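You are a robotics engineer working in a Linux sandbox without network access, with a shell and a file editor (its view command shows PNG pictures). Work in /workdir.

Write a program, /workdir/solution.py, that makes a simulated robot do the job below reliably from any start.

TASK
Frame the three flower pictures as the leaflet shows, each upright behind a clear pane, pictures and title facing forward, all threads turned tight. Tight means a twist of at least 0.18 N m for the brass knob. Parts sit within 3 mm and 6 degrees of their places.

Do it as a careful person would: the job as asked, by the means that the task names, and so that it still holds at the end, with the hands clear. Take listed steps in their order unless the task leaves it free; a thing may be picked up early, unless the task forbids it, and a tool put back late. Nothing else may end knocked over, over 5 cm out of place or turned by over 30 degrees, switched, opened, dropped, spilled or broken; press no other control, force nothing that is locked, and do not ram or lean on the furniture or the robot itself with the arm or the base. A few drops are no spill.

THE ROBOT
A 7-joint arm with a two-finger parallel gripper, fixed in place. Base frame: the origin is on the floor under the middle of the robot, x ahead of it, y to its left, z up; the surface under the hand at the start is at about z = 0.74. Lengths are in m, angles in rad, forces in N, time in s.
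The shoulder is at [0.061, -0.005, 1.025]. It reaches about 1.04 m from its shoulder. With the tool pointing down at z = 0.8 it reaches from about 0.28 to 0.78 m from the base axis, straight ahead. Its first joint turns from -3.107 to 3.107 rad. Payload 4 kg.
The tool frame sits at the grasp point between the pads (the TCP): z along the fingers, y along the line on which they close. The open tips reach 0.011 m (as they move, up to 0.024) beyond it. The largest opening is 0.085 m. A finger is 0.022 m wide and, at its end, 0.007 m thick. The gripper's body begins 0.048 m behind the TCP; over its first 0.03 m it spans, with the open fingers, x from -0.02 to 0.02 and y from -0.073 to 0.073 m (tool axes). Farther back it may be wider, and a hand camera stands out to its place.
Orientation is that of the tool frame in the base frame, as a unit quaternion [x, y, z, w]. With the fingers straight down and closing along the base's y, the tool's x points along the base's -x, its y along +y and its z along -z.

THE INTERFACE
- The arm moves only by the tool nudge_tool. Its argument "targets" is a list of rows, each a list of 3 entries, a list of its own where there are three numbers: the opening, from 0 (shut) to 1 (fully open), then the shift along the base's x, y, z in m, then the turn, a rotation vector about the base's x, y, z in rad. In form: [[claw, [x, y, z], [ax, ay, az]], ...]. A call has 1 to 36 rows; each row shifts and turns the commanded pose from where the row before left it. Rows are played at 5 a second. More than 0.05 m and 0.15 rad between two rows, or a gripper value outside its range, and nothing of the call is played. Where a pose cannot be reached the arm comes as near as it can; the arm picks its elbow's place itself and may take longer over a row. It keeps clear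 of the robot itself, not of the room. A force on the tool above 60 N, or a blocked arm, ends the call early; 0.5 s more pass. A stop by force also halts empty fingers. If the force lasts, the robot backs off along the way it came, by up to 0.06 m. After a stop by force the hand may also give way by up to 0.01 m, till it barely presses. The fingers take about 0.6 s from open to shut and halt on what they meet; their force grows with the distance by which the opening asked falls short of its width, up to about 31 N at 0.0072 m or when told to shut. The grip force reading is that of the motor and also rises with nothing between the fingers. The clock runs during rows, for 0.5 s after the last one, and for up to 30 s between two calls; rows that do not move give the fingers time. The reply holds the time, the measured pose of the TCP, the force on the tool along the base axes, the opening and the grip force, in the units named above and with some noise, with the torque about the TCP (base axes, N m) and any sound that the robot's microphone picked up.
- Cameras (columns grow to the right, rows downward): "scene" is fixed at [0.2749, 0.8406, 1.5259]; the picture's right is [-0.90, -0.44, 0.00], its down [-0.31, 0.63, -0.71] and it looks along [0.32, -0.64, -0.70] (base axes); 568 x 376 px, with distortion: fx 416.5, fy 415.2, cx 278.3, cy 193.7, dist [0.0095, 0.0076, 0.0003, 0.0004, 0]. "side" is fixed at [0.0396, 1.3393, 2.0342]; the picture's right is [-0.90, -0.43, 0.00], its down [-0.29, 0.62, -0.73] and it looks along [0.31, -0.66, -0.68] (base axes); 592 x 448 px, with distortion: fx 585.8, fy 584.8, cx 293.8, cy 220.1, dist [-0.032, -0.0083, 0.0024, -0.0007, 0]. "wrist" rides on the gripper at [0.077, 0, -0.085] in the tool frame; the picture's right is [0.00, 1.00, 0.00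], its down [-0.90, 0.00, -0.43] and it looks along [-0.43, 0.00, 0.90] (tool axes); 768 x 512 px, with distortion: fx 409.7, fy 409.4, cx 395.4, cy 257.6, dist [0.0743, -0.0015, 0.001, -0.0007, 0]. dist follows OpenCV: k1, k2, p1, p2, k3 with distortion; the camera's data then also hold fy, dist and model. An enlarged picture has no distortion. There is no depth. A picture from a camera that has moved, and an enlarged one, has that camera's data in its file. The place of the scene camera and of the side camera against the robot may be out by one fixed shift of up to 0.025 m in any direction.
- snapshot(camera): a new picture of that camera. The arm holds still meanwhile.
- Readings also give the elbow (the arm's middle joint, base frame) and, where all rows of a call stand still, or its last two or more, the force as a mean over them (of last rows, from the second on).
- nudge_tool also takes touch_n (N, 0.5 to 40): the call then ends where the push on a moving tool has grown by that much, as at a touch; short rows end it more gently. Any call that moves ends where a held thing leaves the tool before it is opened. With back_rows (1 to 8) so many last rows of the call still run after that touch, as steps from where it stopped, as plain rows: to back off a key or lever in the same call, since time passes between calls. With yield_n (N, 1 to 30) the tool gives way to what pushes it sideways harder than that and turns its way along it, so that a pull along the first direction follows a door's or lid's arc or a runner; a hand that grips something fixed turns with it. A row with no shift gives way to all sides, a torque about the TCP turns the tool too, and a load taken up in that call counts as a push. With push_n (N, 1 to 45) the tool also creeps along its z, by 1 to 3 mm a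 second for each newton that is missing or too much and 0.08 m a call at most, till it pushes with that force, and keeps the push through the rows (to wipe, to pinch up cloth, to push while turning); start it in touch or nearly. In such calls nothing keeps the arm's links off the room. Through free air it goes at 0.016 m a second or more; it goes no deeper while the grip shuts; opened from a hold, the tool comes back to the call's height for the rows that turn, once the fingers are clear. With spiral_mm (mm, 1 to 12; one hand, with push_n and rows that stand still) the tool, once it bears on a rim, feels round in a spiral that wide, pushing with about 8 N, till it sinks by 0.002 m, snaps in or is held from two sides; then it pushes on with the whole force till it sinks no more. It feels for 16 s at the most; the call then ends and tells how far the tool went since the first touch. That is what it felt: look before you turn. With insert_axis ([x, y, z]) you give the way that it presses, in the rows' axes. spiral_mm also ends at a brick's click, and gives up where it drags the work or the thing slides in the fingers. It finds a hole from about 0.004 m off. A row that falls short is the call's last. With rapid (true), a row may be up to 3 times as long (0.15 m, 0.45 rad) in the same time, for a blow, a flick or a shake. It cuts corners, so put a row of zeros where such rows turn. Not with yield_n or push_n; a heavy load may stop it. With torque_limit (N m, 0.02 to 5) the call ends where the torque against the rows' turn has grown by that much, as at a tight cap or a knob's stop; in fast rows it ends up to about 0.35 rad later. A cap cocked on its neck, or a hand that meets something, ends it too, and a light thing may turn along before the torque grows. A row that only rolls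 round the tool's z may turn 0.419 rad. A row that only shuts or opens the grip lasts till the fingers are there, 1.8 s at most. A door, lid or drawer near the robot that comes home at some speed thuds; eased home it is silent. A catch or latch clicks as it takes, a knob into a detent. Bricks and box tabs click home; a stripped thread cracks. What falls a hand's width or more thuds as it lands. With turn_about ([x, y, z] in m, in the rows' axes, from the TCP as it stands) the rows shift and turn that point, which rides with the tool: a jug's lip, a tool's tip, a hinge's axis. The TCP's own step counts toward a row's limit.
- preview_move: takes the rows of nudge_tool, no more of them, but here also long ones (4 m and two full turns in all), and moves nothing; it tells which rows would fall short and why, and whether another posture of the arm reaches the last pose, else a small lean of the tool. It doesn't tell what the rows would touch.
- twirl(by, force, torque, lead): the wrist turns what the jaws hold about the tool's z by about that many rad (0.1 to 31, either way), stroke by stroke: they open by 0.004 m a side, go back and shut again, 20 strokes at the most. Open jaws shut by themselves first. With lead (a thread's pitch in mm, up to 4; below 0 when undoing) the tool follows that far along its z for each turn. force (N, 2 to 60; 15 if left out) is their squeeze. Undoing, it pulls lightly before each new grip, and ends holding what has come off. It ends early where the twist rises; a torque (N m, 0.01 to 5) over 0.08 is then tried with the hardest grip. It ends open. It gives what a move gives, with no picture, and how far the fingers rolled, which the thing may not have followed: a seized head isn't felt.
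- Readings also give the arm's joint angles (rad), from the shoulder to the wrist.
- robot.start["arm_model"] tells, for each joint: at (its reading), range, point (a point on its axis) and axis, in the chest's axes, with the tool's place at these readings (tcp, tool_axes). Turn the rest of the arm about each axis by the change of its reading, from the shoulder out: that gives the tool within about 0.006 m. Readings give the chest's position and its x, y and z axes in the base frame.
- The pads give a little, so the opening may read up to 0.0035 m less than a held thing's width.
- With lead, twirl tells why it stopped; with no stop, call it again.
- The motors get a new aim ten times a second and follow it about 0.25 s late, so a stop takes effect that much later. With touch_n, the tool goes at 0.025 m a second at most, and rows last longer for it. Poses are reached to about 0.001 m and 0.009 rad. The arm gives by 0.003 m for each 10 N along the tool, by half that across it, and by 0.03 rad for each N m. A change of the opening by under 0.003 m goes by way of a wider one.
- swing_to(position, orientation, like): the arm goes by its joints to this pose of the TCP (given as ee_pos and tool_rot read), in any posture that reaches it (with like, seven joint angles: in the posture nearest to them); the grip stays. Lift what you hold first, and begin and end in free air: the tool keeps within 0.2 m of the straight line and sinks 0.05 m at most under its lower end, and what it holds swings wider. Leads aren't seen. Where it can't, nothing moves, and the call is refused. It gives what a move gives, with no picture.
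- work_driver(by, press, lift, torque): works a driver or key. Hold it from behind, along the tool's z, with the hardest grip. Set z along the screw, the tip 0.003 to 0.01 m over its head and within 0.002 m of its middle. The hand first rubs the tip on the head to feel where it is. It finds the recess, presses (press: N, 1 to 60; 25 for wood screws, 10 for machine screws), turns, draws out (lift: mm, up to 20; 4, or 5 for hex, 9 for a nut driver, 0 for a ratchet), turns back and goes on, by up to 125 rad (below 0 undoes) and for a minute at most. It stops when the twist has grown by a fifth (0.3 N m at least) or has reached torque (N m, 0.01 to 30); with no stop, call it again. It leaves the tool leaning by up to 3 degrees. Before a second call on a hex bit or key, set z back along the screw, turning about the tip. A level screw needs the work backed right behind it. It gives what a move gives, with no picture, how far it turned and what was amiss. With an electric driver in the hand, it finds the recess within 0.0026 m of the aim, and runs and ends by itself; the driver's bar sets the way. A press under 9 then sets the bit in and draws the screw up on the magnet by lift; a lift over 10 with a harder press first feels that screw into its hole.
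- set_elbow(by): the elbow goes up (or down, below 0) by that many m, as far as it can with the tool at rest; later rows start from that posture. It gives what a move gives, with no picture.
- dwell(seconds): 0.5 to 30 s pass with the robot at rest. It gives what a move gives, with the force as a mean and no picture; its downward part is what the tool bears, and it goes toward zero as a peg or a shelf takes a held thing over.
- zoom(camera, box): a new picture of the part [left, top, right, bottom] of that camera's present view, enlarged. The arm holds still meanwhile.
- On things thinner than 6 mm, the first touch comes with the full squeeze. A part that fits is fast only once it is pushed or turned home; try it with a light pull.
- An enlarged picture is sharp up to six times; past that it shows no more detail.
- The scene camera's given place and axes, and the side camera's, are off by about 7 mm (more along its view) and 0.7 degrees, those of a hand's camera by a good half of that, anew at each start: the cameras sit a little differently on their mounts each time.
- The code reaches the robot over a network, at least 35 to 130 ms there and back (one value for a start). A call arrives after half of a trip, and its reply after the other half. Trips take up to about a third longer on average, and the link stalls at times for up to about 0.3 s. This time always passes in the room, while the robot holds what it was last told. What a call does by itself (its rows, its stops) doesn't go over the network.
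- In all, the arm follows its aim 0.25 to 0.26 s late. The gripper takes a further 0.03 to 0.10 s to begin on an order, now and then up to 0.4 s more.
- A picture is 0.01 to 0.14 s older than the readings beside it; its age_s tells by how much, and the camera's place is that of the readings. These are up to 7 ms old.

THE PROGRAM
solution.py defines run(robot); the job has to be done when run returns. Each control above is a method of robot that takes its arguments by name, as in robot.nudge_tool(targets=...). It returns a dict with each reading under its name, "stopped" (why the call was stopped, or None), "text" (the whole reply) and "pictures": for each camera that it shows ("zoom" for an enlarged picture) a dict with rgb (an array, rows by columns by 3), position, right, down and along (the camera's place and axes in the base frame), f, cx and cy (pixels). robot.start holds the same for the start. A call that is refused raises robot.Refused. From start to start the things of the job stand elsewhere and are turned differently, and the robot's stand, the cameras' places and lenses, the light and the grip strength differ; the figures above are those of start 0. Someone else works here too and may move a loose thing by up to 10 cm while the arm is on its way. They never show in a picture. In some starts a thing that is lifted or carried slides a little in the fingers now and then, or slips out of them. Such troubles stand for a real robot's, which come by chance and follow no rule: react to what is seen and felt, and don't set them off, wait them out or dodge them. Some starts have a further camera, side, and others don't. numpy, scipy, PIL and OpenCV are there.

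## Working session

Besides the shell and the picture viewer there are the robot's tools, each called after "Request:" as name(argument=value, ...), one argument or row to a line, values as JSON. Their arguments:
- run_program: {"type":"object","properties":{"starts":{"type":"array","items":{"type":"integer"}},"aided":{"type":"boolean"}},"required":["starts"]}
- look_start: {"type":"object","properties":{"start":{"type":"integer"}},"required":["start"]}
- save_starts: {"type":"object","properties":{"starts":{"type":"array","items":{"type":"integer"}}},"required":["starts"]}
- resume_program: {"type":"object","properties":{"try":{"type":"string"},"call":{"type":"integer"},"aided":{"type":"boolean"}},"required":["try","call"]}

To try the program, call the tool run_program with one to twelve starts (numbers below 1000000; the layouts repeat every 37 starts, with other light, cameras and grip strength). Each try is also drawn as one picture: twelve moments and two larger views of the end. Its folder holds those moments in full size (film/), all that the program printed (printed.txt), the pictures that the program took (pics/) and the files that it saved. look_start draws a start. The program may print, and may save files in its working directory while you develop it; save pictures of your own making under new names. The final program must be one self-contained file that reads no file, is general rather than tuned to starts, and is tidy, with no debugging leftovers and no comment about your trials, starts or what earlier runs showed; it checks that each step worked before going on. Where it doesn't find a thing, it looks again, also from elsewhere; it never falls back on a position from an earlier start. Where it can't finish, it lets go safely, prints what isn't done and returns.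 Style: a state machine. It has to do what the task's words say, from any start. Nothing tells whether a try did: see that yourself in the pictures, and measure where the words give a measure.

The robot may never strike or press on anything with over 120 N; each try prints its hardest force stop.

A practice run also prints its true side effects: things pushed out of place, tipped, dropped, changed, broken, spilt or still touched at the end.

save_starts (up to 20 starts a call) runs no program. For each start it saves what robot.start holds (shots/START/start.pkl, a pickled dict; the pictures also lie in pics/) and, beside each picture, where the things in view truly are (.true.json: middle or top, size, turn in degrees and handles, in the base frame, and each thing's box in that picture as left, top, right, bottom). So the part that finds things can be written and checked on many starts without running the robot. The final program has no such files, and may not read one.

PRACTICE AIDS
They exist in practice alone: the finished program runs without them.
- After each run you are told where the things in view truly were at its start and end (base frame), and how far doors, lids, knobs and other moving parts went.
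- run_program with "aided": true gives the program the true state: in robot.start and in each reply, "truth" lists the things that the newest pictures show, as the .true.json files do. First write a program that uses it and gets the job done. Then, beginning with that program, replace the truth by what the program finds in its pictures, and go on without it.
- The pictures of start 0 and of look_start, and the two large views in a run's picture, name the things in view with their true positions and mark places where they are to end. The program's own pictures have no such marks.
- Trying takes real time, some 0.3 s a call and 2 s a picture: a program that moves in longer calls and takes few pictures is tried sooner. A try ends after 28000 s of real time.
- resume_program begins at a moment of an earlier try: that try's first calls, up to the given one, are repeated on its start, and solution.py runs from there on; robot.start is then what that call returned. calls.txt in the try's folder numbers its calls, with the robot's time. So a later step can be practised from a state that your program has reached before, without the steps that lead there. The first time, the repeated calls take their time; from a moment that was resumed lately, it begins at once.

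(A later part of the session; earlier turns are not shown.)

```bash
cd /workdir && wc -l src/*.py && cat src/a_geometry.py src/b_shapes.py
```

```text
   169 src/a_geometry.py
   220 src/b_shapes.py
   186 src/c_vision.py
   246 src/d_arm.py
   359 src/e_room.py
   218 src/f_plan.py
   576 src/g_job.py
  1974 total
"""Builds the standing frame: posts, pictures, panes, top rail, knobs and title plate.

Poses are 4 x 4 matrices in the base frame unless said otherwise. The foot's frame has its origin
under the middle of its row of rods, x to the back, y to the left and z up. The board's frame is
that of the foot where the foot belongs, and a part's frame has these same axes when the part sits
in its place.
"""
import copy
import functools
import itertools
from collections import Counter
from dataclasses import dataclass, replace

import cv2
import numpy as np
from scipy.spatial.transform import Rotation

X, Y, Z = np.eye(3)


# ---------------------------------------------------------------------------------- poses

def unit(v):
    return v / np.maximum(np.linalg.norm(v, axis=-1, keepdims=True), 1e-12)


def pose(position=(0, 0, 0), rotation=None):
    matrix = np.eye(4)
    matrix[:3, 3] = position
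    if rotation is not None:
        matrix[:3, :3] = rotation
    return matrix


def rotation_of(vector):
    return cv2.Rodrigues(np.asarray(vector, float))[0]


def turn(axis, degrees):
    return pose(rotation=rotation_of(np.radians(degrees) * axis))


def twist(six):
    return pose(six[:3], rotation_of(six[3:]))


def inverse(a):
    return pose(-a[:3, :3].T @ a[:3, 3], a[:3, :3].T)


def apply(a, points):
    return points @ a[:3, :3].T + a[:3, 3]


def shifted(a, by):
    return pose(a[:3, 3] + by, a[:3, :3])


def turn_between(a, b):
    return Rotation.from_matrix(b[:3, :3] @ a[:3, :3].T).as_rotvec()


def distance(a, b):
    return float(np.linalg.norm(b[:3, 3] - a[:3, 3]))


def angle(a, b):
    return float(np.linalg.norm(turn_between(a, b)))


# ---------------------------------------------------------------------------------- boxes

@dataclass
class Boxes:
    """Oriented boxes: middles (n, 3), axes in columns (n, 3, 3) and half sizes (n, 3)."""
    middle: np.ndarray
    axes: np.ndarray
    half: np.ndarray

    @staticmethod
    def spanning(*spans):
        """From (x0, x1, y0, y1, z0, z1) for each box."""
        s = np.array(spans, float).reshape(-1, 3, 2)
        return Boxes(s.mean(2), np.tile(np.eye(3), (len(s), 1, 1)), np.abs(s[..., 1] - s[..., 0]) / 2)

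    @staticmethod
    def of_size(size):
        return Boxes(np.zeros((1, 3)), np.eye(3)[None], np.array([size]) / 2)

    def __add__(self, other):
        return Boxes(np.vstack([self.middle, other.middle]), np.vstack([self.axes, other.axes]),
                     np.vstack([self.half, other.half]))

    def __getitem__(self, which):
        return Boxes(self.middle[which], self.axes[which], self.half[which])

    def at(self, poses):
        """The boxes moved to a pose, or to each of several."""
        a = np.reshape(poses, (-1, 1, 4, 4))
        middle = (a[..., :3, :3] @ self.middle[..., None])[..., 0] + a[..., :3, 3]
        return Boxes(middle.reshape(-1, 3), (a[..., :3, :3] @ self.axes).reshape(-1, 3, 3), np.tile(self.half, (len(a), 1)))

    def grown(self, by):
        return Boxes(self.middle, self.axes, np.maximum(self.half + by, 1e-4))

    def corners(self):
        signs = np.array(list(itertools.product((-1, 1), repeat=3)))
        return self.middle[:, None] + np.einsum("nij,nkj->nki", self.axes, signs * self.half[:, None])

    def hide(self, eye, points):
        """Which points lie behind or inside a box, seen from the eye."""
        starts = np.einsum("nij,ni->nj", self.axes, eye - self.middle)[..., None]
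        rays = self.axes.transpose(0, 2, 1) @ (points - eye).T + 1e-12
        middles, halves = -starts / rays, self.half[..., None] / np.abs(rays)
        enter, leave = (middles - halves).max(1), (middles + halves).min(1)
        return np.any((enter < leave) & (enter < 1) & (enter > 0), axis=0)

    def gap(self, other, most=0.03):
        """The least gap to other boxes, up to most, by separating axes; below 0 where they overlap."""
        offset = other.middle[None] - self.middle[:, None]
        mine, theirs = (np.einsum("nij,nj->ni", np.abs(b.axes), b.half) for b in (self, other))
        i, j = np.nonzero((np.abs(offset) - mine[:, None] - theirs).max(2) < most)
        if len(i) == 0:
            return most
        a, b = self.axes[i].transpose(0, 2, 1), other.axes[j].transpose(0, 2, 1)
        across = a[:, :, None, [1, 2, 0]] * b[:, None, :, [2, 0, 1]] - a[:, :, None, [2, 0, 1]] * b[:, None, :, [1, 2, 0]]
        axes = np.concatenate([a, b, unit(across.reshape(-1, 9, 3) + 1e-9)], 1)
        apart = np.abs(axes @ offset[i, j][..., None]) - np.abs(axes @ self.axes[i]) @ self.half[i][..., None] \
            - np.abs(axes @ other.axes[j]) @ other.half[j][..., None]
        return min(most, float(apart.max(1).min()))

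    def clear_of(self, other, margin):
        return self.gap(other, margin) >= margin


NO_BOXES = Boxes.spanning()


# ---------------------------------------------------------------------------------- outlines
# An outline has one row for each point: place (3), tangent (3) and the radius by which a round
# surface stands off that place, to the left or the right as seen.

def line(a, b, step=0.004, radius=0.0):
    a, b = np.array(a, float), np.array(b, float)
    count = max(2, round(np.linalg.norm(b - a) / step))
    points = a + (np.arange(count)[:, None] + 0.5) / count * (b - a)
    return np.c_[points, np.tile(unit(b - a), (count, 1)), np.full(count, radius)]


def circle(middle, radius, count=16):
    t = np.arange(count) * 2 * np.pi / count
    return np.c_[middle + radius * np.c_[np.cos(t), np.sin(t), 0 * t], -np.sin(t), np.cos(t), 0 * t, 0 * t]


def rectangle(x0, x1, y0, y1, z, step=0.004):
    corners = [(x0, y0, z), (x1, y0, z), (x1, y1, z), (x0, y1, z)]
    return np.vstack([line(corners[i - 1], corners[i], step) for i in range(4)])


def cuboid(size, step=0.004):
    x, y, z = np.array(size) / 2
    return np.vstack([rectangle(-x, x, -y, y, s * z, step) for s in (-1, 1)]
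                     + [line((s * x, t * y, -z), (s * x, t * y, z), step) for s in (-1, 1) for t in (-1, 1)])


def cylinder(x, y, z0, z1, radius, step=0.004):
    return np.vstack([line((x, y, z0), (x, y, z1), step, s * radius) for s in (-1, 1)])


# ---------------------------------------------------------------------------------- the hand

FULL_OPENING = 0.085
CAMERA = pose((0.0769, 0, -0.0845), np.column_stack([Y, unit(np.array([-0.902, 0, -0.431])),
                                                   unit(np.array([-0.431, 0, 0.902]))]))


def tip_reach(opening):
    """How far the finger tips stand beyond the TCP."""
    return np.sqrt(0.05715 ** 2 - (opening / 2 - 0.005) ** 2) - 0.0321


@functools.lru_cache(64)
def hand(opening, spare=0.0):
    """The gripper with its camera, in the tool frame, with room to spare round all but the finger tips."""
    tip, half, fingers, links = tip_reach(opening), opening / 2, [], []
    for s in (-1, 1):
        fingers += [(-0.011, 0.011, s * half, s * (half + 0.0075), tip - 0.038, tip),
                    (-0.009, 0.009, s * half, s * (half + 0.0135), tip - 0.040, tip - 0.007)]
        links += [(-0.020, 0.020, s * (half + 0.001 + spare), s * (half + 0.034), tip - 0.070, tip - 0.036)]
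    knuckle = 0.062 + 0.165 * opening
    return Boxes.spanning(*fingers) + Boxes.spanning(
        *links, (-0.020, 0.020, -knuckle, knuckle, -0.100, -0.047),
        (-0.038, 0.038, -0.038, 0.038, -0.260, -0.075),
        (-0.055, -0.031, -0.017, 0.017, -0.124, -0.084),
        (0.066, 0.099, -0.022, 0.022, -0.137, -0.087),
        (0.000, 0.079, -0.045, 0.045, -0.173, -0.137),
        (-0.055, 0.055, -0.055, 0.055, -0.370, -0.260)).grown(spare)


def finger_outline(opening):
    """The edges of the pads that the wrist camera sees, in the tool frame."""
    tip, half, lines = tip_reach(opening), opening / 2, []
    for s in (-1, 1):
        inner, outer = s * (half + 0.0015), s * (half + 0.0068)
        lines += [line((0.011, y, tip - 0.036), (0.011, y, tip - 0.008), 0.003) for y in (inner, outer)]
        lines += [line((x, inner + s * 0.001, z), (x, outer - s * 0.001, z), 0.0008)
                  for x, z in ((0.011, tip - 0.038), (0.0095, tip - 0.0015))]
        lines += [line((-0.011, s * half, tip - 0.02), (-0.011, s * half, tip - 0.006), 0.003),
                  line((-0.006, s * half, tip), (0.006, s * half, tip), 0.003)]
    return np.vstack(lines)


# ---------------------------------------------------------------------------------- board, foot and leaflet

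@dataclass(eq=False)
class Shape:
    outline: np.ndarray
    solid: Boxes


def stand_spans(stands, half_length, height):
    return [(x - 0.008, x + 0.008, y - half_length, y + half_length, 0, height) for x, y in stands]


def tops(spans):
    return np.vstack([rectangle(*span[:4], span[5]) for span in spans])


BOARD_SPAN = (-0.230, 0.110, -0.410, 0.410)
TABLE_LEVEL = -0.012
GROUND = Boxes.spanning((-0.8, 0.8, -1, 1, -0.1, TABLE_LEVEL), (*BOARD_SPAN, TABLE_LEVEL, 0))
TALL_STANDS = [(-0.18, 0.27), (-0.07, 0.34), (0.04, 0.26), (-0.04, -0.29), (0.015, -0.29), (0.07, -0.29)]
LOW_STANDS = [(-0.18, 0.10)]
STAND_SPANS = stand_spans(TALL_STANDS, 0.045, 0.014) + stand_spans(LOW_STANDS, 0.040, 0.007)
STANDS = Boxes.spanning(*STAND_SPANS)
BOARD_EDGE = rectangle(*BOARD_SPAN, -0.0003, 0.01)
BOARD = Shape(np.vstack([BOARD_EDGE, tops(STAND_SPANS)]), NO_BOXES)

FOOT_SPAN = (-0.0498, 0.0338, -0.1695, 0.1695)
ROD_Y, ROD_TOP, PIN_Y, PIN_TOP, ROD_RADIUS = 0.144, 0.158, 0.048, 0.090, 0.003
RODS = [(s * y, top) for s in (-1, 1) for y, top in ((ROD_Y, ROD_TOP), (PIN_Y, PIN_TOP))]
SLOT_X = -0.038
RIB_SPANS = [(s * 0.0157, s * 0.020, -0.16, 0.16, 0.02, 0.0257) for s in (-1, 1)] \
    + [(SLOT_X - 0.006, SLOT_X + 0.006, -0.04, 0.04, 0.02, 0.026)]
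FOOT_BODY = Boxes.spanning((*FOOT_SPAN, 0, 0.02), *RIB_SPANS,
                           *[(-ROD_RADIUS, ROD_RADIUS, y - ROD_RADIUS, y + ROD_RADIUS, 0, top) for y, top in RODS])
PLAIN_FOOT = Shape(np.vstack([rectangle(*FOOT_SPAN, 0.019)]
                             + [cylinder(0, y, 0.03, top - 0.01, ROD_RADIUS) for y, top in RODS]),
                   Boxes.spanning((*FOOT_SPAN, 0, 0.0188)))
FOOT = Shape(np.vstack([PLAIN_FOOT.outline, tops(RIB_SPANS)]
                       + [circle(np.array([0, y, top]), 0.002, 8) for y, top in RODS]), PLAIN_FOOT.solid)
PLAIN_FIXTURE = Shape(np.vstack([PLAIN_FOOT.outline, BOARD_EDGE]), FOOT.solid)
FIXTURE = Shape(np.vstack([FOOT.outline, BOARD.outline]), FOOT.solid)

LEAFLET_SPAN = (0.0, 0.297, -0.21, 0.21)    # x runs up the page from the middle of its lower edge
LEAFLET_LEAN = pose((0, 0, -0.005)) @ turn(Y, -60)
LEAFLET = Shape(rectangle(*LEAFLET_SPAN, 0, 0.01), Boxes.spanning((*LEAFLET_SPAN, -0.1, -0.001)))


# ---------------------------------------------------------------------------------- the parts

HALF_TURNS = [pose(), turn(Z, 180), turn(Y, 180), turn(X, 180)]


@dataclass(eq=False)
class Grasp:
    tool: np.ndarray        # the tool's pose in the part's frame
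    width: float
    tilt: float             # degrees between the fingers and the part's down, above 0 with the camera on top
    cost: float
    play: float = 0.016     # by which the fingers open wider than the part

    @property
    def opening(self):
        return min(FULL_OPENING, self.width + self.play)


@dataclass(eq=False)
class Kind(Shape):
    name: str
    stuff: str
    size: np.ndarray
    grasps: list
    tilts: tuple            # pairs of tilt and cost for setting the part in; low where the camera sees its lower end
    alike: list             # the turns that leave the part as it is
    lies: list              # the turns in which it can lie on the board
    stands: list = ()       # where on the board it can stand in a slot instead
    slot_depth: float = 0.0
    fall: float = 0.0       # how far it may slide into its place when let go

    def tilt_cost(self, grasp):
        return np.interp(grasp.tilt, *zip(*self.tilts), left=np.inf, right=np.inf)

    @property
    def lower_end(self):
        return -self.size[2] / 2 * Z


def grasps_across(closing, width, points, depths=((0.007, 0.0), (0.003, 0.5))):
    """Grasps all round a closing axis: the pads reach by each depth beyond each point. Both come with a cost."""
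    grasps = []
    for degrees, side in itertools.product(range(-180, 180, 5), (1, -1)):
        rotation = turn(side * closing, degrees)[:3, :3] @ np.column_stack([np.cross(Z, side * closing),
                                                                            side * closing, -Z])
        tilt = round(np.degrees(np.arctan2(rotation[2, 0], -rotation[2, 2])))
        for (point, cost), (depth, extra) in itertools.product(points, depths):
            tool = pose(point - (tip_reach(width) - depth) * rotation[:, 2], rotation)
            grasps.append(Grasp(tool, width, tilt, cost + extra))
    return grasps


def block(name, stuff, size, marks=(), **fields):
    return Kind(np.vstack([cuboid(size, 0.003), *marks]), Boxes.of_size(size), name, stuff, np.array(size), **fields)


def sheet(name, stuff, width, height, **fields):
    """A thin upright part, held by its side edges near the top."""
    ends = (1, -1) if len(fields["alike"]) > 1 else (1,)
    points = [(end * (height / 2 - down) * Z, cost) for end in ends
              for down, cost in ((0.005, 0), (0.001, 0.4), (-0.002, 0.9))]
    return block(name, stuff, (0.003, width, height), grasps=grasps_across(Y, width, points, ((0.007, 0.0),)),
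                 lies=[turn(Y, 90)], **fields)


def knob():
    head, neck = 0.0126, 0.0075
    outline = np.vstack([circle(0.015 * Z, 0.006, 12), circle(0.0115 * Z, head, 24), circle(0.0025 * Z, head, 24),
                         circle(-0.015 * Z, neck), cylinder(0, 0, 0.0025, 0.0115, head, 0.003),
                         cylinder(0, 0, -0.015, -0.002, neck, 0.003)])
    spokes = Boxes.spanning(*[(-0.92 * r, 0.92 * r, -0.38 * r, 0.38 * r, z0, z1)
                              for r, z0, z1 in ((head, 0.0025, 0.0115), (neck, -0.015, 0.0145))])
    spins = [turn(Z, degrees) for degrees in range(0, 360, 30)]
    grasps = [Grasp(spin @ g.tool, g.width, g.tilt, g.cost) for spin in spins[:6]
              for g in grasps_across(Y, 0.025, [(0.006 * Z, 0)])]
    return Kind(outline, spokes.at([turn(Z, degrees) for degrees in (0, 45, 90, 135)]), "knob", "brass",
                np.array([0.025, 0.025, 0.030]), grasps, tilts=((-20, 1.5), (-10, 0.3), (0, 0), (10, 0.3), (20, 1.5)),
                alike=spins, lies=[pose(), turn(Y, 72)])


POST_POINTS = [(z * Z, cost) for z, cost in ((0.042, 0), (0.02, 0.3), (0, 0.5), (-0.02, 0.3), (-0.042, 0))]
POST = block("post", "walnut", (0.028, 0.022, 0.114), alike=HALF_TURNS, lies=[pose(), turn(Y, 90), turn(X, 90)],
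             grasps=grasps_across(Y, 0.022, POST_POINTS) + grasps_across(X, 0.028, POST_POINTS),
             tilts=((-50, 1.5), (-20, 0.7), (0, 0.2), (15, 0.2), (25, 0.8), (45, 0.8), (55, 0), (65, 0), (75, 0.8), (90, 2)),
             marks=[line((s * 0.014, y, -0.054), (s * 0.014, y, 0.054)) for s in (-1, 1) for y in (-0.007, 0.007)]
             + [circle(s * 0.057 * Z, 0.0035) for s in (-1, 1)])
TALL_SHEET = dict(width=0.081, height=0.112, stands=TALL_STANDS, slot_depth=0.014, fall=0.055,
                  tilts=((-45, 1.2), (-15, 0.6), (0, 0.4), (15, 0.2), (25, 0.2), (35, 1.5), (50, 1.5), (55, 0.2), (60, 0), (70, 0.8)))
FERN, ROSE, POPPY = (sheet(f"{name} picture", "card", alike=[pose()], **TALL_SHEET) for name in ("fern", "rose", "poppy"))
PANE = sheet("pane", "acrylic", alike=HALF_TURNS, **TALL_SHEET)
PLATE = sheet("title plate", "brass", 0.070, 0.022, alike=[pose()], stands=LOW_STANDS, slot_depth=0.007,
              tilts=((25, 2), (45, 0.5), (55, 0), (65, 0), (75, 1)))
RAIL = block("top rail", "walnut", (0.032, 0.324, 0.014), alike=HALF_TURNS[:2], lies=[pose()],
             grasps=grasps_across(X, 0.032, [((0, y, 0.003), 12 * abs(y)) for y in (0, -0.03, 0.03, -0.06, 0.06)],
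                                  ((0.006, 0.0), (0.002, 0.2), (-0.002, 0.4), (-0.005, 1.0))),
             tilts=((-45, 3), (30, 3), (45, 1.5), (55, 0)),
             marks=[circle(np.array([0, s * ROD_Y, 0.007]), 0.0043) for s in (-1, 1)])
KNOB = knob()

# The pictures' fronts in 6 x 5 patches: warmth, then purple, from top to bottom and from one side to the middle.
FRONTS = {kind: np.take(front, (0, 1, 2, 1, 0), axis=2).transpose(1, 2, 0) / 10 for kind, front in (
    (FERN, (((-3, -4, -8), (-3, -5, -7), (-3, -6, -6), (-3, -6, -6), (-3, -6, -5), (-2, -4, -3)),
            ((2, 0, -7), (2, -2, -6), (2, -4, -4), (1, -5, -4), (0, -5, -2), (1, -2, -1)))),
    (ROSE, (((3, 0, -1), (4, -1, 0), (4, -1, 0), (4, 1, -1), (4, 2, 1), (3, 2, -3)),
            ((-3, 4, 7), (-3, 9, 10), (-3, 9, 10), (-4, 3, 7), (-5, -9, -3), (-3, -6, -4)))),
    (POPPY, (((-8, 2, 4), (-7, 8, 7), (-4, 9, 8), (-7, -2, 8), (-7, -6, -6), (-6, -7, -6)),
             ((-2, -2, 0), (-1, 0, 5), (-2, 0, 6), (-2, -1, -1), (-2, -6, -2), (-1, -4, -4)))))}


@dataclass(eq=False)
class Place:
    """Where a part goes, in the foot's frame; entry is how far above it the part begins to engage."""
    kind: Kind
    pose: np.ndarray
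    entry: float

    def seats(self, target, where):
        """Whether a part at this pose has gone in; a knob has once it sits on its thread."""
        return np.all(np.abs(where - target)[:3, 3] < (0.003, 0.003, 0.008 if self.kind is KNOB else 0.003))


BAYS = (0.096, 0.0, -0.096)     # from the viewer's left
PLACES = ([Place(POST, pose((0, y, 0.077)), top - 0.02) for y, top in sorted(RODS, reverse=True)]
          + [Place(kind, pose((0.0065, y, 0.076)), 0.114) for kind, y in zip((FERN, ROSE, POPPY), BAYS)]
          + [Place(PANE, pose((-0.0065, y, 0.076)), 0.114) for y in BAYS]
          + [Place(RAIL, pose((0, 0, 0.141)), ROD_TOP - 0.134)]
          + [Place(KNOB, pose((0, s * ROD_Y, 0.163)), ROD_TOP - 0.148) for s in (1, -1)]
          + [Place(PLATE, pose((SLOT_X, 0, 0.031)), 0.006)])
```

```bash
cd /workdir && cat src/d_arm.py
```

```text
# ---------------------------------------------------------------------------------- the arm

FORWARD = np.diag([1.0, -1.0, -1.0])    # fingers down, the camera on the side away from the robot

JOINT_AXES = np.array([Z, Y, -Z, Y, -Z, Y, -Z])
FULL_RANGE = np.array([3.0, 2.15, 3.0, 2.53, 3.0, 2.04, 3.05])
EASY_RANGE = np.array([2.2, 1.5, 1.4, 2.53, 2.4, 2.04, 3.0])
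ALOFT_RANGE = np.array([(-1.3, 0.25, 0, 1.25, -2.4, -1.2, -2.6), (1.3, 0.25, 0, 1.25, 2.4, 1.2, 2.6)])


class Setback(Exception):
    """A step that did not work; the job looks again and tries anew."""


def berth(body, obstacles, *ends):
    """The gap to keep on a way between these poses."""
    gap = min(0.02, 0.7 * body.at(ends).gap(obstacles))
    return min(gap, 1.5 * gap - 0.0005)


class Arm:
    def __init__(self, robot):
        self.robot = robot
        self.read(robot.start)
        self.claw = self.opening
        self.mount = np.zeros(6)
        self.offsets = []
        self.last_view = None
        self.wary = False           # set once the arm has met something where it expected free air
        model, chest = robot.start["arm_model"], np.array(robot.start["chest position"])
        shoulder, elbow, wrist = (np.array(model["point"][i]) for i in (1, 3, 5))
        self.shoulder = chest + np.array([*model["point"][0][:2], shoulder[2]])
        self.upper_arm, self.forearm = np.linalg.norm(elbow - shoulder), np.linalg.norm(wrist - elbow)
        self.hand_length = np.linalg.norm(model["tcp"] - wrist)
        self.lengths = (0, self.upper_arm, 0, self.forearm, 0, self.hand_length, 0)

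    def read(self, reply):
        self.reply = reply
        self.pose = pose(reply["ee_pos"], Rotation.from_quat(reply["tool_rot"]).as_matrix())
        self.opening = float(np.clip(reply["opening"], 0, FULL_OPENING))
        return reply.get("stopped")

    def look(self):
        """A picture of the wrist camera, placed in the frame of the arm's own readings."""
        picture = self.robot.snapshot(camera="wrist")["pictures"]["wrist"]
        view = View(picture, self.mount, self.opening)
        self.offsets.append(self.pose[:3, 3] - view.tool[:3, 3])
        view.given = shifted(view.given, np.median(self.offsets, axis=0))
        self.last_view = view
        return view

    # The arm's joints and reach, to about a centimetre.

    @property
    def joints(self):
        return np.array(self.reply["joint angles"])

    def links(self, joints):
        """The poses of the seven links' far ends, the last being the tool's."""
        poses = [pose(self.shoulder)]
        for by, axis, length in zip(joints + (0, 0, 0, 0, 0, 0, np.pi), JOINT_AXES, self.lengths):
            poses.append(poses[-1] @ twist(np.r_[0, 0, 0, by * axis]) @ pose(length * Z))
        return np.array(poses[1:])

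    def postures(self, tool):
        """The two sets of joint angles that reach a pose with the elbow on top, the less wound one first."""
        wrist = tool[:3, 3] - self.hand_length * tool[:3, 2] - self.shoulder
        elbow = np.arccos(np.clip((wrist @ wrist - self.upper_arm ** 2 - self.forearm ** 2)
                                  / (2 * self.upper_arm * self.forearm), -1, 1))
        lean = np.arctan2(np.hypot(*wrist[:2]), wrist[2]) \
            - np.arctan2(self.forearm * np.sin(elbow), self.upper_arm + self.forearm * np.cos(elbow))
        joints = np.array([np.arctan2(wrist[1], wrist[0]), lean, 0, elbow, 0, 0, 0])
        rest = self.links(joints)[3, :3, :3].T @ tool[:3, :3]
        joints[4:] = -np.arctan2(rest[1, 2], rest[0, 2]), np.arccos(np.clip(rest[2, 2], -1, 1)), -np.arctan2(-rest[2, 1], rest[2, 0])
        flipped = np.r_[joints[:4], joints[4:] * (1, -1, 1) - np.pi * np.sign(joints[4:]) * (1, 0, 1)]
        return sorted((joints, flipped), key=lambda option: np.max(np.abs(option[4:]) / EASY_RANGE[4:]))

    def winding(self, poses):
        """How far each joint would be wound in following these poses; the arm takes the least motion for each step."""
        joints, most = self.joints, np.zeros(7)
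        for before, after in itertools.pairwise([self.pose, *poses]):
            step = np.r_[after[:3, 3] - before[:3, 3], turn_between(before, after)]
            count = int(np.linalg.norm(step * (5, 5, 5, 1, 1, 1)) / 0.08) + 1
            for _ in range(count):
                links = self.links(joints)
                axes = np.einsum("nij,nj->ni", links[:, :3, :3], JOINT_AXES)
                levers = links[-1, :3, 3] - np.vstack([self.shoulder, links[:-1, :3, 3]])
                joints = joints + np.linalg.lstsq(np.c_[np.cross(axes, levers), axes].T, step / count, rcond=None)[0]
            most = np.maximum(most, np.abs(joints))
        return most

    def strain(self, tools):
        """For an array of poses: about 0 where they are easy, more near the arm's limits, endless beyond them."""
        wrist = tools[..., :3, 3] - self.hand_length * tools[..., :3, 2] - self.shoulder
        span, radius = np.linalg.norm(wrist, axis=-1), np.linalg.norm(wrist[..., :2], axis=-1)
        cosine = (span ** 2 + self.forearm ** 2 - self.upper_arm ** 2) / (2 * span * self.forearm)
        slope = (np.arctan2(wrist[..., 2], radius) - np.arccos(np.clip(cosine, -1, 1)))[..., None]
        outward = unit(wrist * (1, 1, 0))
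        forearm = outward * np.cos(slope) + Z * np.sin(slope)
        bend = np.arccos(np.clip(np.sum(forearm * tools[..., :3, 2], -1), -1, 1))
        roll = np.arccos(np.clip(np.sum(tools[..., :3, 0] * unit(outward + Z), -1), -1, 1))
        longest = self.upper_arm + self.forearm
        margin = np.min([(span - 0.262) / 0.05, (longest - 0.012 - span) / 0.03, (radius - 0.22) / 0.05,
                         (1.92 - bend) / 0.3], axis=0)
        return np.where(margin > 0, np.clip(1 - margin, 0, 1) + 0.8 * np.clip(roll - 1.5, 0, None), np.inf)

    # Moves.

    def rows(self, poses, step=0.045, swing=0.14):
        rows, before = [], self.pose
        for after in poses:
            shift, spin = after[:3, 3] - before[:3, 3], turn_between(before, after)
            count = int(max(1, np.ceil(np.linalg.norm(shift) / step), np.ceil(np.linalg.norm(spin) / swing)))
            rows += [self.row(shift / count, spin / count)] * count
            before = after
        return rows

    def row(self, shift=(0, 0, 0), spin=(0, 0, 0)):
        return [float(np.clip(self.claw / FULL_OPENING, 0, 1)), [float(v) for v in shift], [float(v) for v in spin]]

    def play(self, rows, **options):
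        """Gives why the rows ended early, or None."""
        for first in range(0, len(rows), 36):
            stopped = self.read(self.robot.nudge_tool(targets=rows[first:first + 36], **options))
            if stopped:
                return stopped
        return None

    def can_follow(self, poses):
        picked = np.unique(np.linspace(0, len(poses) - 1, 36).round().astype(int))
        rows = self.rows([poses[i] for i in picked], step=4, swing=4)
        try:
            return "fall short" not in self.robot.preview_move(targets=rows)["text"]
        except self.robot.Refused:
            return False

    def go(self, poses, step=0.045):
        """Through free air, along straight lines, as far as the arm gets."""
        stopped = self.play(self.rows(poses, step) + [self.row()], **(dict(touch_n=15) if self.wary else {}))
        if stopped:
            self.wary |= "left the tool" not in stopped
            raise Setback(f"the arm was {stopped}")

    def move(self, *poses, step=0.045):
        self.go(poses, step)
        self.expect(poses[-1])

    def expect(self, tool):
        if distance(self.pose, tool) > 0.008 or angle(self.pose, tool) > 0.06:
            raise Setback("the arm fell short")

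    def aimed(self, tool, point):
        """The pose that puts a point of the tool frame where tool would; turns within the joints' play are left out."""
        if angle(self.pose, tool) > 0.012:
            return tool
        return shifted(self.pose, apply(tool, point) - apply(self.pose, point))

    def feel(self, tool, force, step=0.005, point=np.zeros(3)):
        """Goes slowly to a pose, and tells whether it met something on the way."""
        met = bool(self.play(self.rows([self.aimed(tool, point)], step), touch_n=force))
        if not met:
            self.expect(tool)
        return met

    def close_in(self, tool, back, stops, point=np.zeros(3)):
        """Feels towards tool from the direction back and aims anew at each stop, so that no joint has to reverse."""
        return any(self.feel(shifted(tool, stop * back), 6, point=point) for stop in stops)

    def grip(self, opening):
        self.claw = opening
        self.play([self.row()] * 2)

    def roll(self, by, step=0.4, shift=np.zeros(3), **options):
        """Turns the tool about its own z; gives why that ended early, or None."""
        count = int(np.ceil(abs(by) / step))
        return self.play([self.row(shift / count, self.pose[:3, 2] * by / count)] * count, **options)

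    @property
    def wrist_angle(self):
        return self.joints[6]

    def swing(self, goal):
        """Goes by the joints to these angles, in as few stages as the arm accepts, or as far as it does."""
        for stages in (1, 2, 4):
            try:
                for joints in np.linspace(self.joints, goal, stages + 1)[1:]:
                    tool = self.links(joints)[-1]
                    if self.read(self.robot.swing_to(position=tool[:3, 3].tolist(), like=joints.tolist(),
                                                     orientation=Rotation.from_matrix(tool[:3, :3]).as_quat().tolist())):
                        raise Setback("the arm was stopped while it swung round")
                return
            except self.robot.Refused:
                continue

    def rise(self, obstacles=NO_BOXES, load=NO_BOXES):
        """Raises the whole arm about the shoulder, till the hand and its load can swing above everything."""
        body, height = self.body(load), 0.06 + np.linalg.norm(load.corners(), axis=2).max(initial=0)
        for lift in (0, 0.04, 0.08, 0.12):
            start = shifted(self.pose, lift * Z - self.shoulder)
            out = start[:3, 3]
            degrees = np.degrees(np.arcsin(min(0.9, height / np.linalg.norm(out))) - np.arcsin(unit(out)[2]))
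            poses = [shifted(self.pose, up * Z) for up in np.arange(0.02, lift + 0.01, 0.02)]
            poses += [shifted(turn(unit(np.cross(out, Z)), by) @ start, self.shoulder) for by in np.arange(2, degrees + 2, 2)]
            if not poses:
                return
            if body.at(poses).clear_of(obstacles, berth(body, obstacles, self.pose)):
                self.go(poses[1::2] or poses)
                break
        if self.pose[2, 3] < self.shoulder[2] + height - 0.05:
            raise Setback("the arm cannot rise")

    def body(self, load):
        return hand(max(self.claw, self.opening)) + load

    def way(self, goal, joints, body, obstacles):
        """A low free way to goal along which the joints would turn evenly to these angles, as poses, or None."""
        start, margin = self.joints, berth(body, obstacles, self.pose, goal)
        errors = [np.r_[end[:3, 3] - tool[:3, 3], turn_between(tool, end)]
                  for end, tool in ((self.pose, self.links(start)[-1]), (goal, self.links(joints)[-1]))]
        for rise, pull in sorted(itertools.product((0, 0.03, 0.06, 0.1, 0.15, 0.22), (0, 0.06, -0.06, 0.14)),
                                 key=lambda bend: bend[0] + abs(bend[1])):
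            count = int(np.max(np.abs(joints - start) * (18, 16, 8, 16, 8, 10, 8)) + 50 * rise) + 2
            poses = []
            for s in np.linspace(0, 1, 2 * count + 1)[1:]:
                along = s * s * (3 - 2 * s) if rise else s
                tool, error = self.links(start + along * (joints - start))[-1], errors[0] + along * (errors[1] - errors[0])
                bend = 4 * s * (1 - s) * (rise * Z - pull * unit((tool[:3, 3] - self.shoulder) * (1, 1, 0)))
                poses.append(pose(tool[:3, 3] + error[:3] + bend, rotation_of(error[3:]) @ tool[:3, :3]))
            if np.isfinite(self.strain(np.array(poses))).all() and body.at(poses).clear_of(obstacles, margin):
                return poses[1::2]
        return None

    def travel(self, goal, obstacles, load=NO_BOXES, then=()):
        """Goes to goal round the obstacles, in a posture from which the poses in then can be followed."""
        postures = self.postures(goal)
        for fresh in (None, *postures, np.zeros(7)):
            if fresh is not None:
                self.rise(obstacles, load)
                self.swing(np.clip(fresh, *ALOFT_RANGE))
                postures = sorted(postures, key=lambda joints: np.abs(joints - self.joints).sum())
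            for joints in postures:
                way = self.way(goal, joints, self.body(load), obstacles)
                if way and np.all(self.winding([*way, *then]) < (EASY_RANGE if fresh is None else FULL_RANGE)) \
                        and self.can_follow([*way, *then]):
                    return self.move(*way)
        raise Setback("there is no way for the arm")
```

```bash
cd /workdir && cat src/c_vision.py
```

```text
# ---------------------------------------------------------------------------------- pictures

class View:
    """A picture with its camera. Views of one camera share the array with its mounting error."""

    def __init__(self, picture, mount, opening=None):
        self.rgb = np.asarray(picture["rgb"])
        self.log = cv2.GaussianBlur(np.log(self.rgb.astype(np.float32) + 12), (0, 0), 0.7)
        self.layers = [self.log]    # an edge counts where it shows in each of them
        self.given = pose(picture["position"], np.column_stack([picture[k] for k in ("right", "down", "along")]))
        self.focal = np.array([picture["f"], picture.get("fy", picture["f"])])
        self.centre = np.array([picture["cx"], picture["cy"]])
        self.dist = picture.get("dist", np.zeros(5))
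        self.size = np.array(self.rgb.shape[1::-1])
        self.mount = mount
        self.opening = opening      # of the fingers in a picture of the wrist camera

    @property
    def tool(self):
        return self.given @ inverse(CAMERA)

    @property
    def hand(self):
        return NO_BOXES if self.opening is None else hand(self.opening, 0.002).grown(0.0003).at(self.tool)

    @property
    def pose(self):
        return self.given @ twist(self.mount)

    @property
    def eye(self):
        return self.pose[:3, 3]

    def pixels(self, local):
        """Where points given in the camera's frame show."""
        x, y = np.clip(local[:, :2] / np.maximum(local[:, 2:], 1e-3), -2, 2).T
        k1, k2, p1, p2, k3 = self.dist
        r = x * x + y * y
        scale = 1 + r * (k1 + r * (k2 + r * k3))
        return self.centre + self.focal * np.column_stack([x * scale + 2 * p1 * x * y + p2 * (r + 2 * x * x),
                                                           y * scale + 2 * p2 * x * y + p1 * (r + 2 * y * y)])

    def project(self, points):
        return self.pixels(apply(inverse(self.pose), points))

    def inside(self, pixels, border=4):
        return np.all((pixels > border) & (pixels < self.size - 1 - border), axis=1)

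    def moved_to(self, tool):
        """The wrist camera's view from another pose of the tool, for telling what it would show."""
        view = copy.copy(self)
        view.given = tool @ CAMERA
        return view

    def joined(self, other):
        """The view with only those edges that the other has at the same pixels, as of a thing that rides with the camera."""
        view = copy.copy(self)
        view.layers = self.layers + other.layers
        return view

    def sees(self, points, boxes=NO_BOXES):
        seen = self.inside(self.project(points)) & ((points - self.eye) @ self.pose[:3, 2] > 0.02)
        seen[seen] = ~boxes.hide(self.eye, points[seen])
        return seen

    def cover(self, boxes):
        """The mask of the pixels that the boxes cover."""
        mask = np.zeros(self.rgb.shape[:2], np.uint8)
        local = apply(inverse(self.pose), boxes.corners())
        pixels = self.pixels(local[local[..., 2].min(1) > 0.005].reshape(-1, 3))
        for corners in np.round(pixels).astype(np.int32).reshape(-1, 8, 2):
            cv2.fillConvexPoly(mask, cv2.convexHull(corners), 1)
        return mask

    def sample(self, image, pixels):
        grid = pixels.astype(np.float32)
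        return cv2.remap(image, grid[..., 0], grid[..., 1], cv2.INTER_LINEAR, borderMode=cv2.BORDER_REPLICATE)

    def edges_near(self, pixels, normals, reach):
        """For each pixel, how far along its normal the best edge lies, and how strong it is."""
        steps = np.arange(-np.ceil(reach) - 1, np.ceil(reach) + 1.1, 0.5)
        across = pixels[:, None] + steps[:, None] * normals[:, None]
        along = (normals[:, ::-1] * (1, -1))[:, None]
        profile = np.array([sum(self.sample(layer, across + k * along) for k in range(-2, 3)) / 5 for layer in self.layers])
        slope = profile[:, :, 2:] - profile[:, :, :-2]
        grey = slope.mean(3, keepdims=True)
        strength = np.linalg.norm(grey + 2 * (slope - grey), axis=3).min(0)
        before, here, after = strength[:, :-2], strength[:, 1:-1], strength[:, 2:]
        merit = ((here > before) & (here >= after)) * here * np.exp(-(steps[2:-2] / reach) ** 2)
        best = (np.arange(len(pixels)), merit.argmax(1))
        before, here, after = before[best], here[best], after[best]
        offset = steps[2:-2][best[1]] + 0.25 * (before - after) / np.minimum(before - 2 * here + after, -1e-6)
        return offset, here * (merit[best] > 0)


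def visible_outline(view, outline, where, boxes):
    """The outline's points that the view shows, with their normals in the picture and their size of a pixel."""
    points, tangents = apply(where, outline[:, :3]), outline[:, 3:6] @ where[:3, :3].T
    side = np.cross(tangents, unit(points - view.eye))
    points = points + outline[:, 6:] * unit(side)
    seen = view.sees(points, boxes) & (np.linalg.norm(side, axis=1) > 0.12)
    points, tangents = points[seen], tangents[seen]
    pixels = view.project(points)
    normals = unit(view.project(points + 1e-4 * tangents) - pixels)[:, ::-1] * (1, -1)
    return points, pixels, normals, (points - view.eye) @ view.pose[:3, 2] / view.focal[0]


def fit_outline(shape, start, views, spread, reaches, others=NO_BOXES, frame=None, mount_spread=0.0):
    """Moves a shape till its outline lies on the edges in the views.

    spread: how far it may be from start, as three shifts and three turns in frame (its own if
    left out). reaches: how far edges are looked for, in m, round by round. With mount_spread the
    mounting error of the views' camera is fitted too. Gives the pose and the share of the visible
    outline that lies on an edge, for that one of the shape's axes along which it is least.
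    """
    frame = start if frame is None else frame
    mount = views[0].mount
    scale = np.r_[spread, np.broadcast_to(mount_spread, 6)]
    state, first_mount, share = np.zeros(12), mount.copy(), 0.0

    def placed():
        return frame @ twist(state[:6] * scale[:6]) @ inverse(frame) @ start

    for reach in reaches:
        where = placed()
        boxes = others + shape.solid.grown(-0.0004).at(where)
        rows, misses, limits, found, holds = [], [], [], [], []
        sights = [(view, shape.outline, where, boxes + view.hand, 1) for view in views]
        if np.any(mount_spread):
            sights += [(view, finger_outline(view.opening), view.tool, NO_BOXES, 0)
                       for view in views if view.opening and view.opening > 0.02]
        for view, outline, at, blockers, moving in sights:
            points, pixels, normals, size = visible_outline(view, outline, at, blockers)
            if len(points) < 4:
                continue
            offset, strength = view.edges_near(pixels, normals, max(2.0, reach / np.median(size)))
            slope = np.column_stack([np.sum((view.project(points + 1e-5 * axis) - pixels) * normals, 1)
                                     for axis in (X, Y, Z)]) * size[:, None] / 1e-5
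            row = []
            for origin, sign in ((frame, moving), (view.pose, -1)):
                row += [sign * slope @ origin[:3, :3], sign * np.cross(points - origin[:3, 3], slope) @ origin[:3, :3]]
            rows.append(np.hstack(row) * scale)
            misses.append(offset * size)
            limits.append(np.maximum(size, 0.0005))
            found.append(strength > 0.035)
            holds.append(moving * (slope @ where[:3, :3]) ** 2)
        if not rows:
            return where, 0.0
        rows, misses, limits, found, holds = map(np.concatenate, (rows, misses, limits, found, holds))
        step = np.zeros(12)
        for softness in np.geomspace(reach, reach / 4, 6):
            left = misses - rows @ step
            weight = found / (1 + (left / np.maximum(softness, 0.4 * limits)) ** 2) ** 2 / (2 * limits) ** 2
            step = np.linalg.solve(rows.T @ (rows * weight[:, None]) + np.eye(12), rows.T @ (weight * misses) - state)
        state += step
        mount[:] = first_mount + state[6:] * scale[6:]
        on_edge = found & (np.abs(misses - rows @ step) < 1.2 * limits)
        share = float(np.min((on_edge @ holds + 4 * on_edge.mean()) / (holds.sum(0) + 4)))
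    return placed(), share


def best_share(shape, where, views, others):
    """The share of the outline that lies on edges, in the best of the views that show most of the shape."""
    points = apply(where, shape.outline[:, :3])
    return max((fit_outline(shape, where, [view], [0.0005] * 3 + [0] * 3, [0.001], others)[1]
                for view in views if view.sees(points, view.hand).mean() > 0.8), default=0.0)


TINTS = np.array([[1 / 3, 1, 1], [1 / 3, 0, -2], [1 / 3, -1, 1]], np.float32)   # log RGB to light, warmth, purple


def plane(frame, height, middle, reach, cell):
    """A grid of points on a level plane: rows run along the frame's x and columns along its y."""
    xs, ys = (m + cell * np.arange(-round(r / cell), round(r / cell) + 1) for m, r in zip(middle, reach))
    return apply(frame, np.stack(np.broadcast_arrays(xs[:, None], ys, height), -1))


def tints_at(view, points, blockers=NO_BOXES):
    """The tints that a view shows at a grid of points, and where it shows them."""
    pixels = view.project(points.reshape(-1, 3))
    seen = view.inside(pixels).reshape(points.shape[:-1])
    pixels = pixels.reshape(*points.shape[:-1], 2)
    seen &= view.sample(view.cover(view.hand.grown(0.002) + blockers), pixels) == 0
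    return view.sample(view.log, pixels) @ TINTS, seen & ((points - view.eye) @ view.pose[:3, 2] > 0)
```

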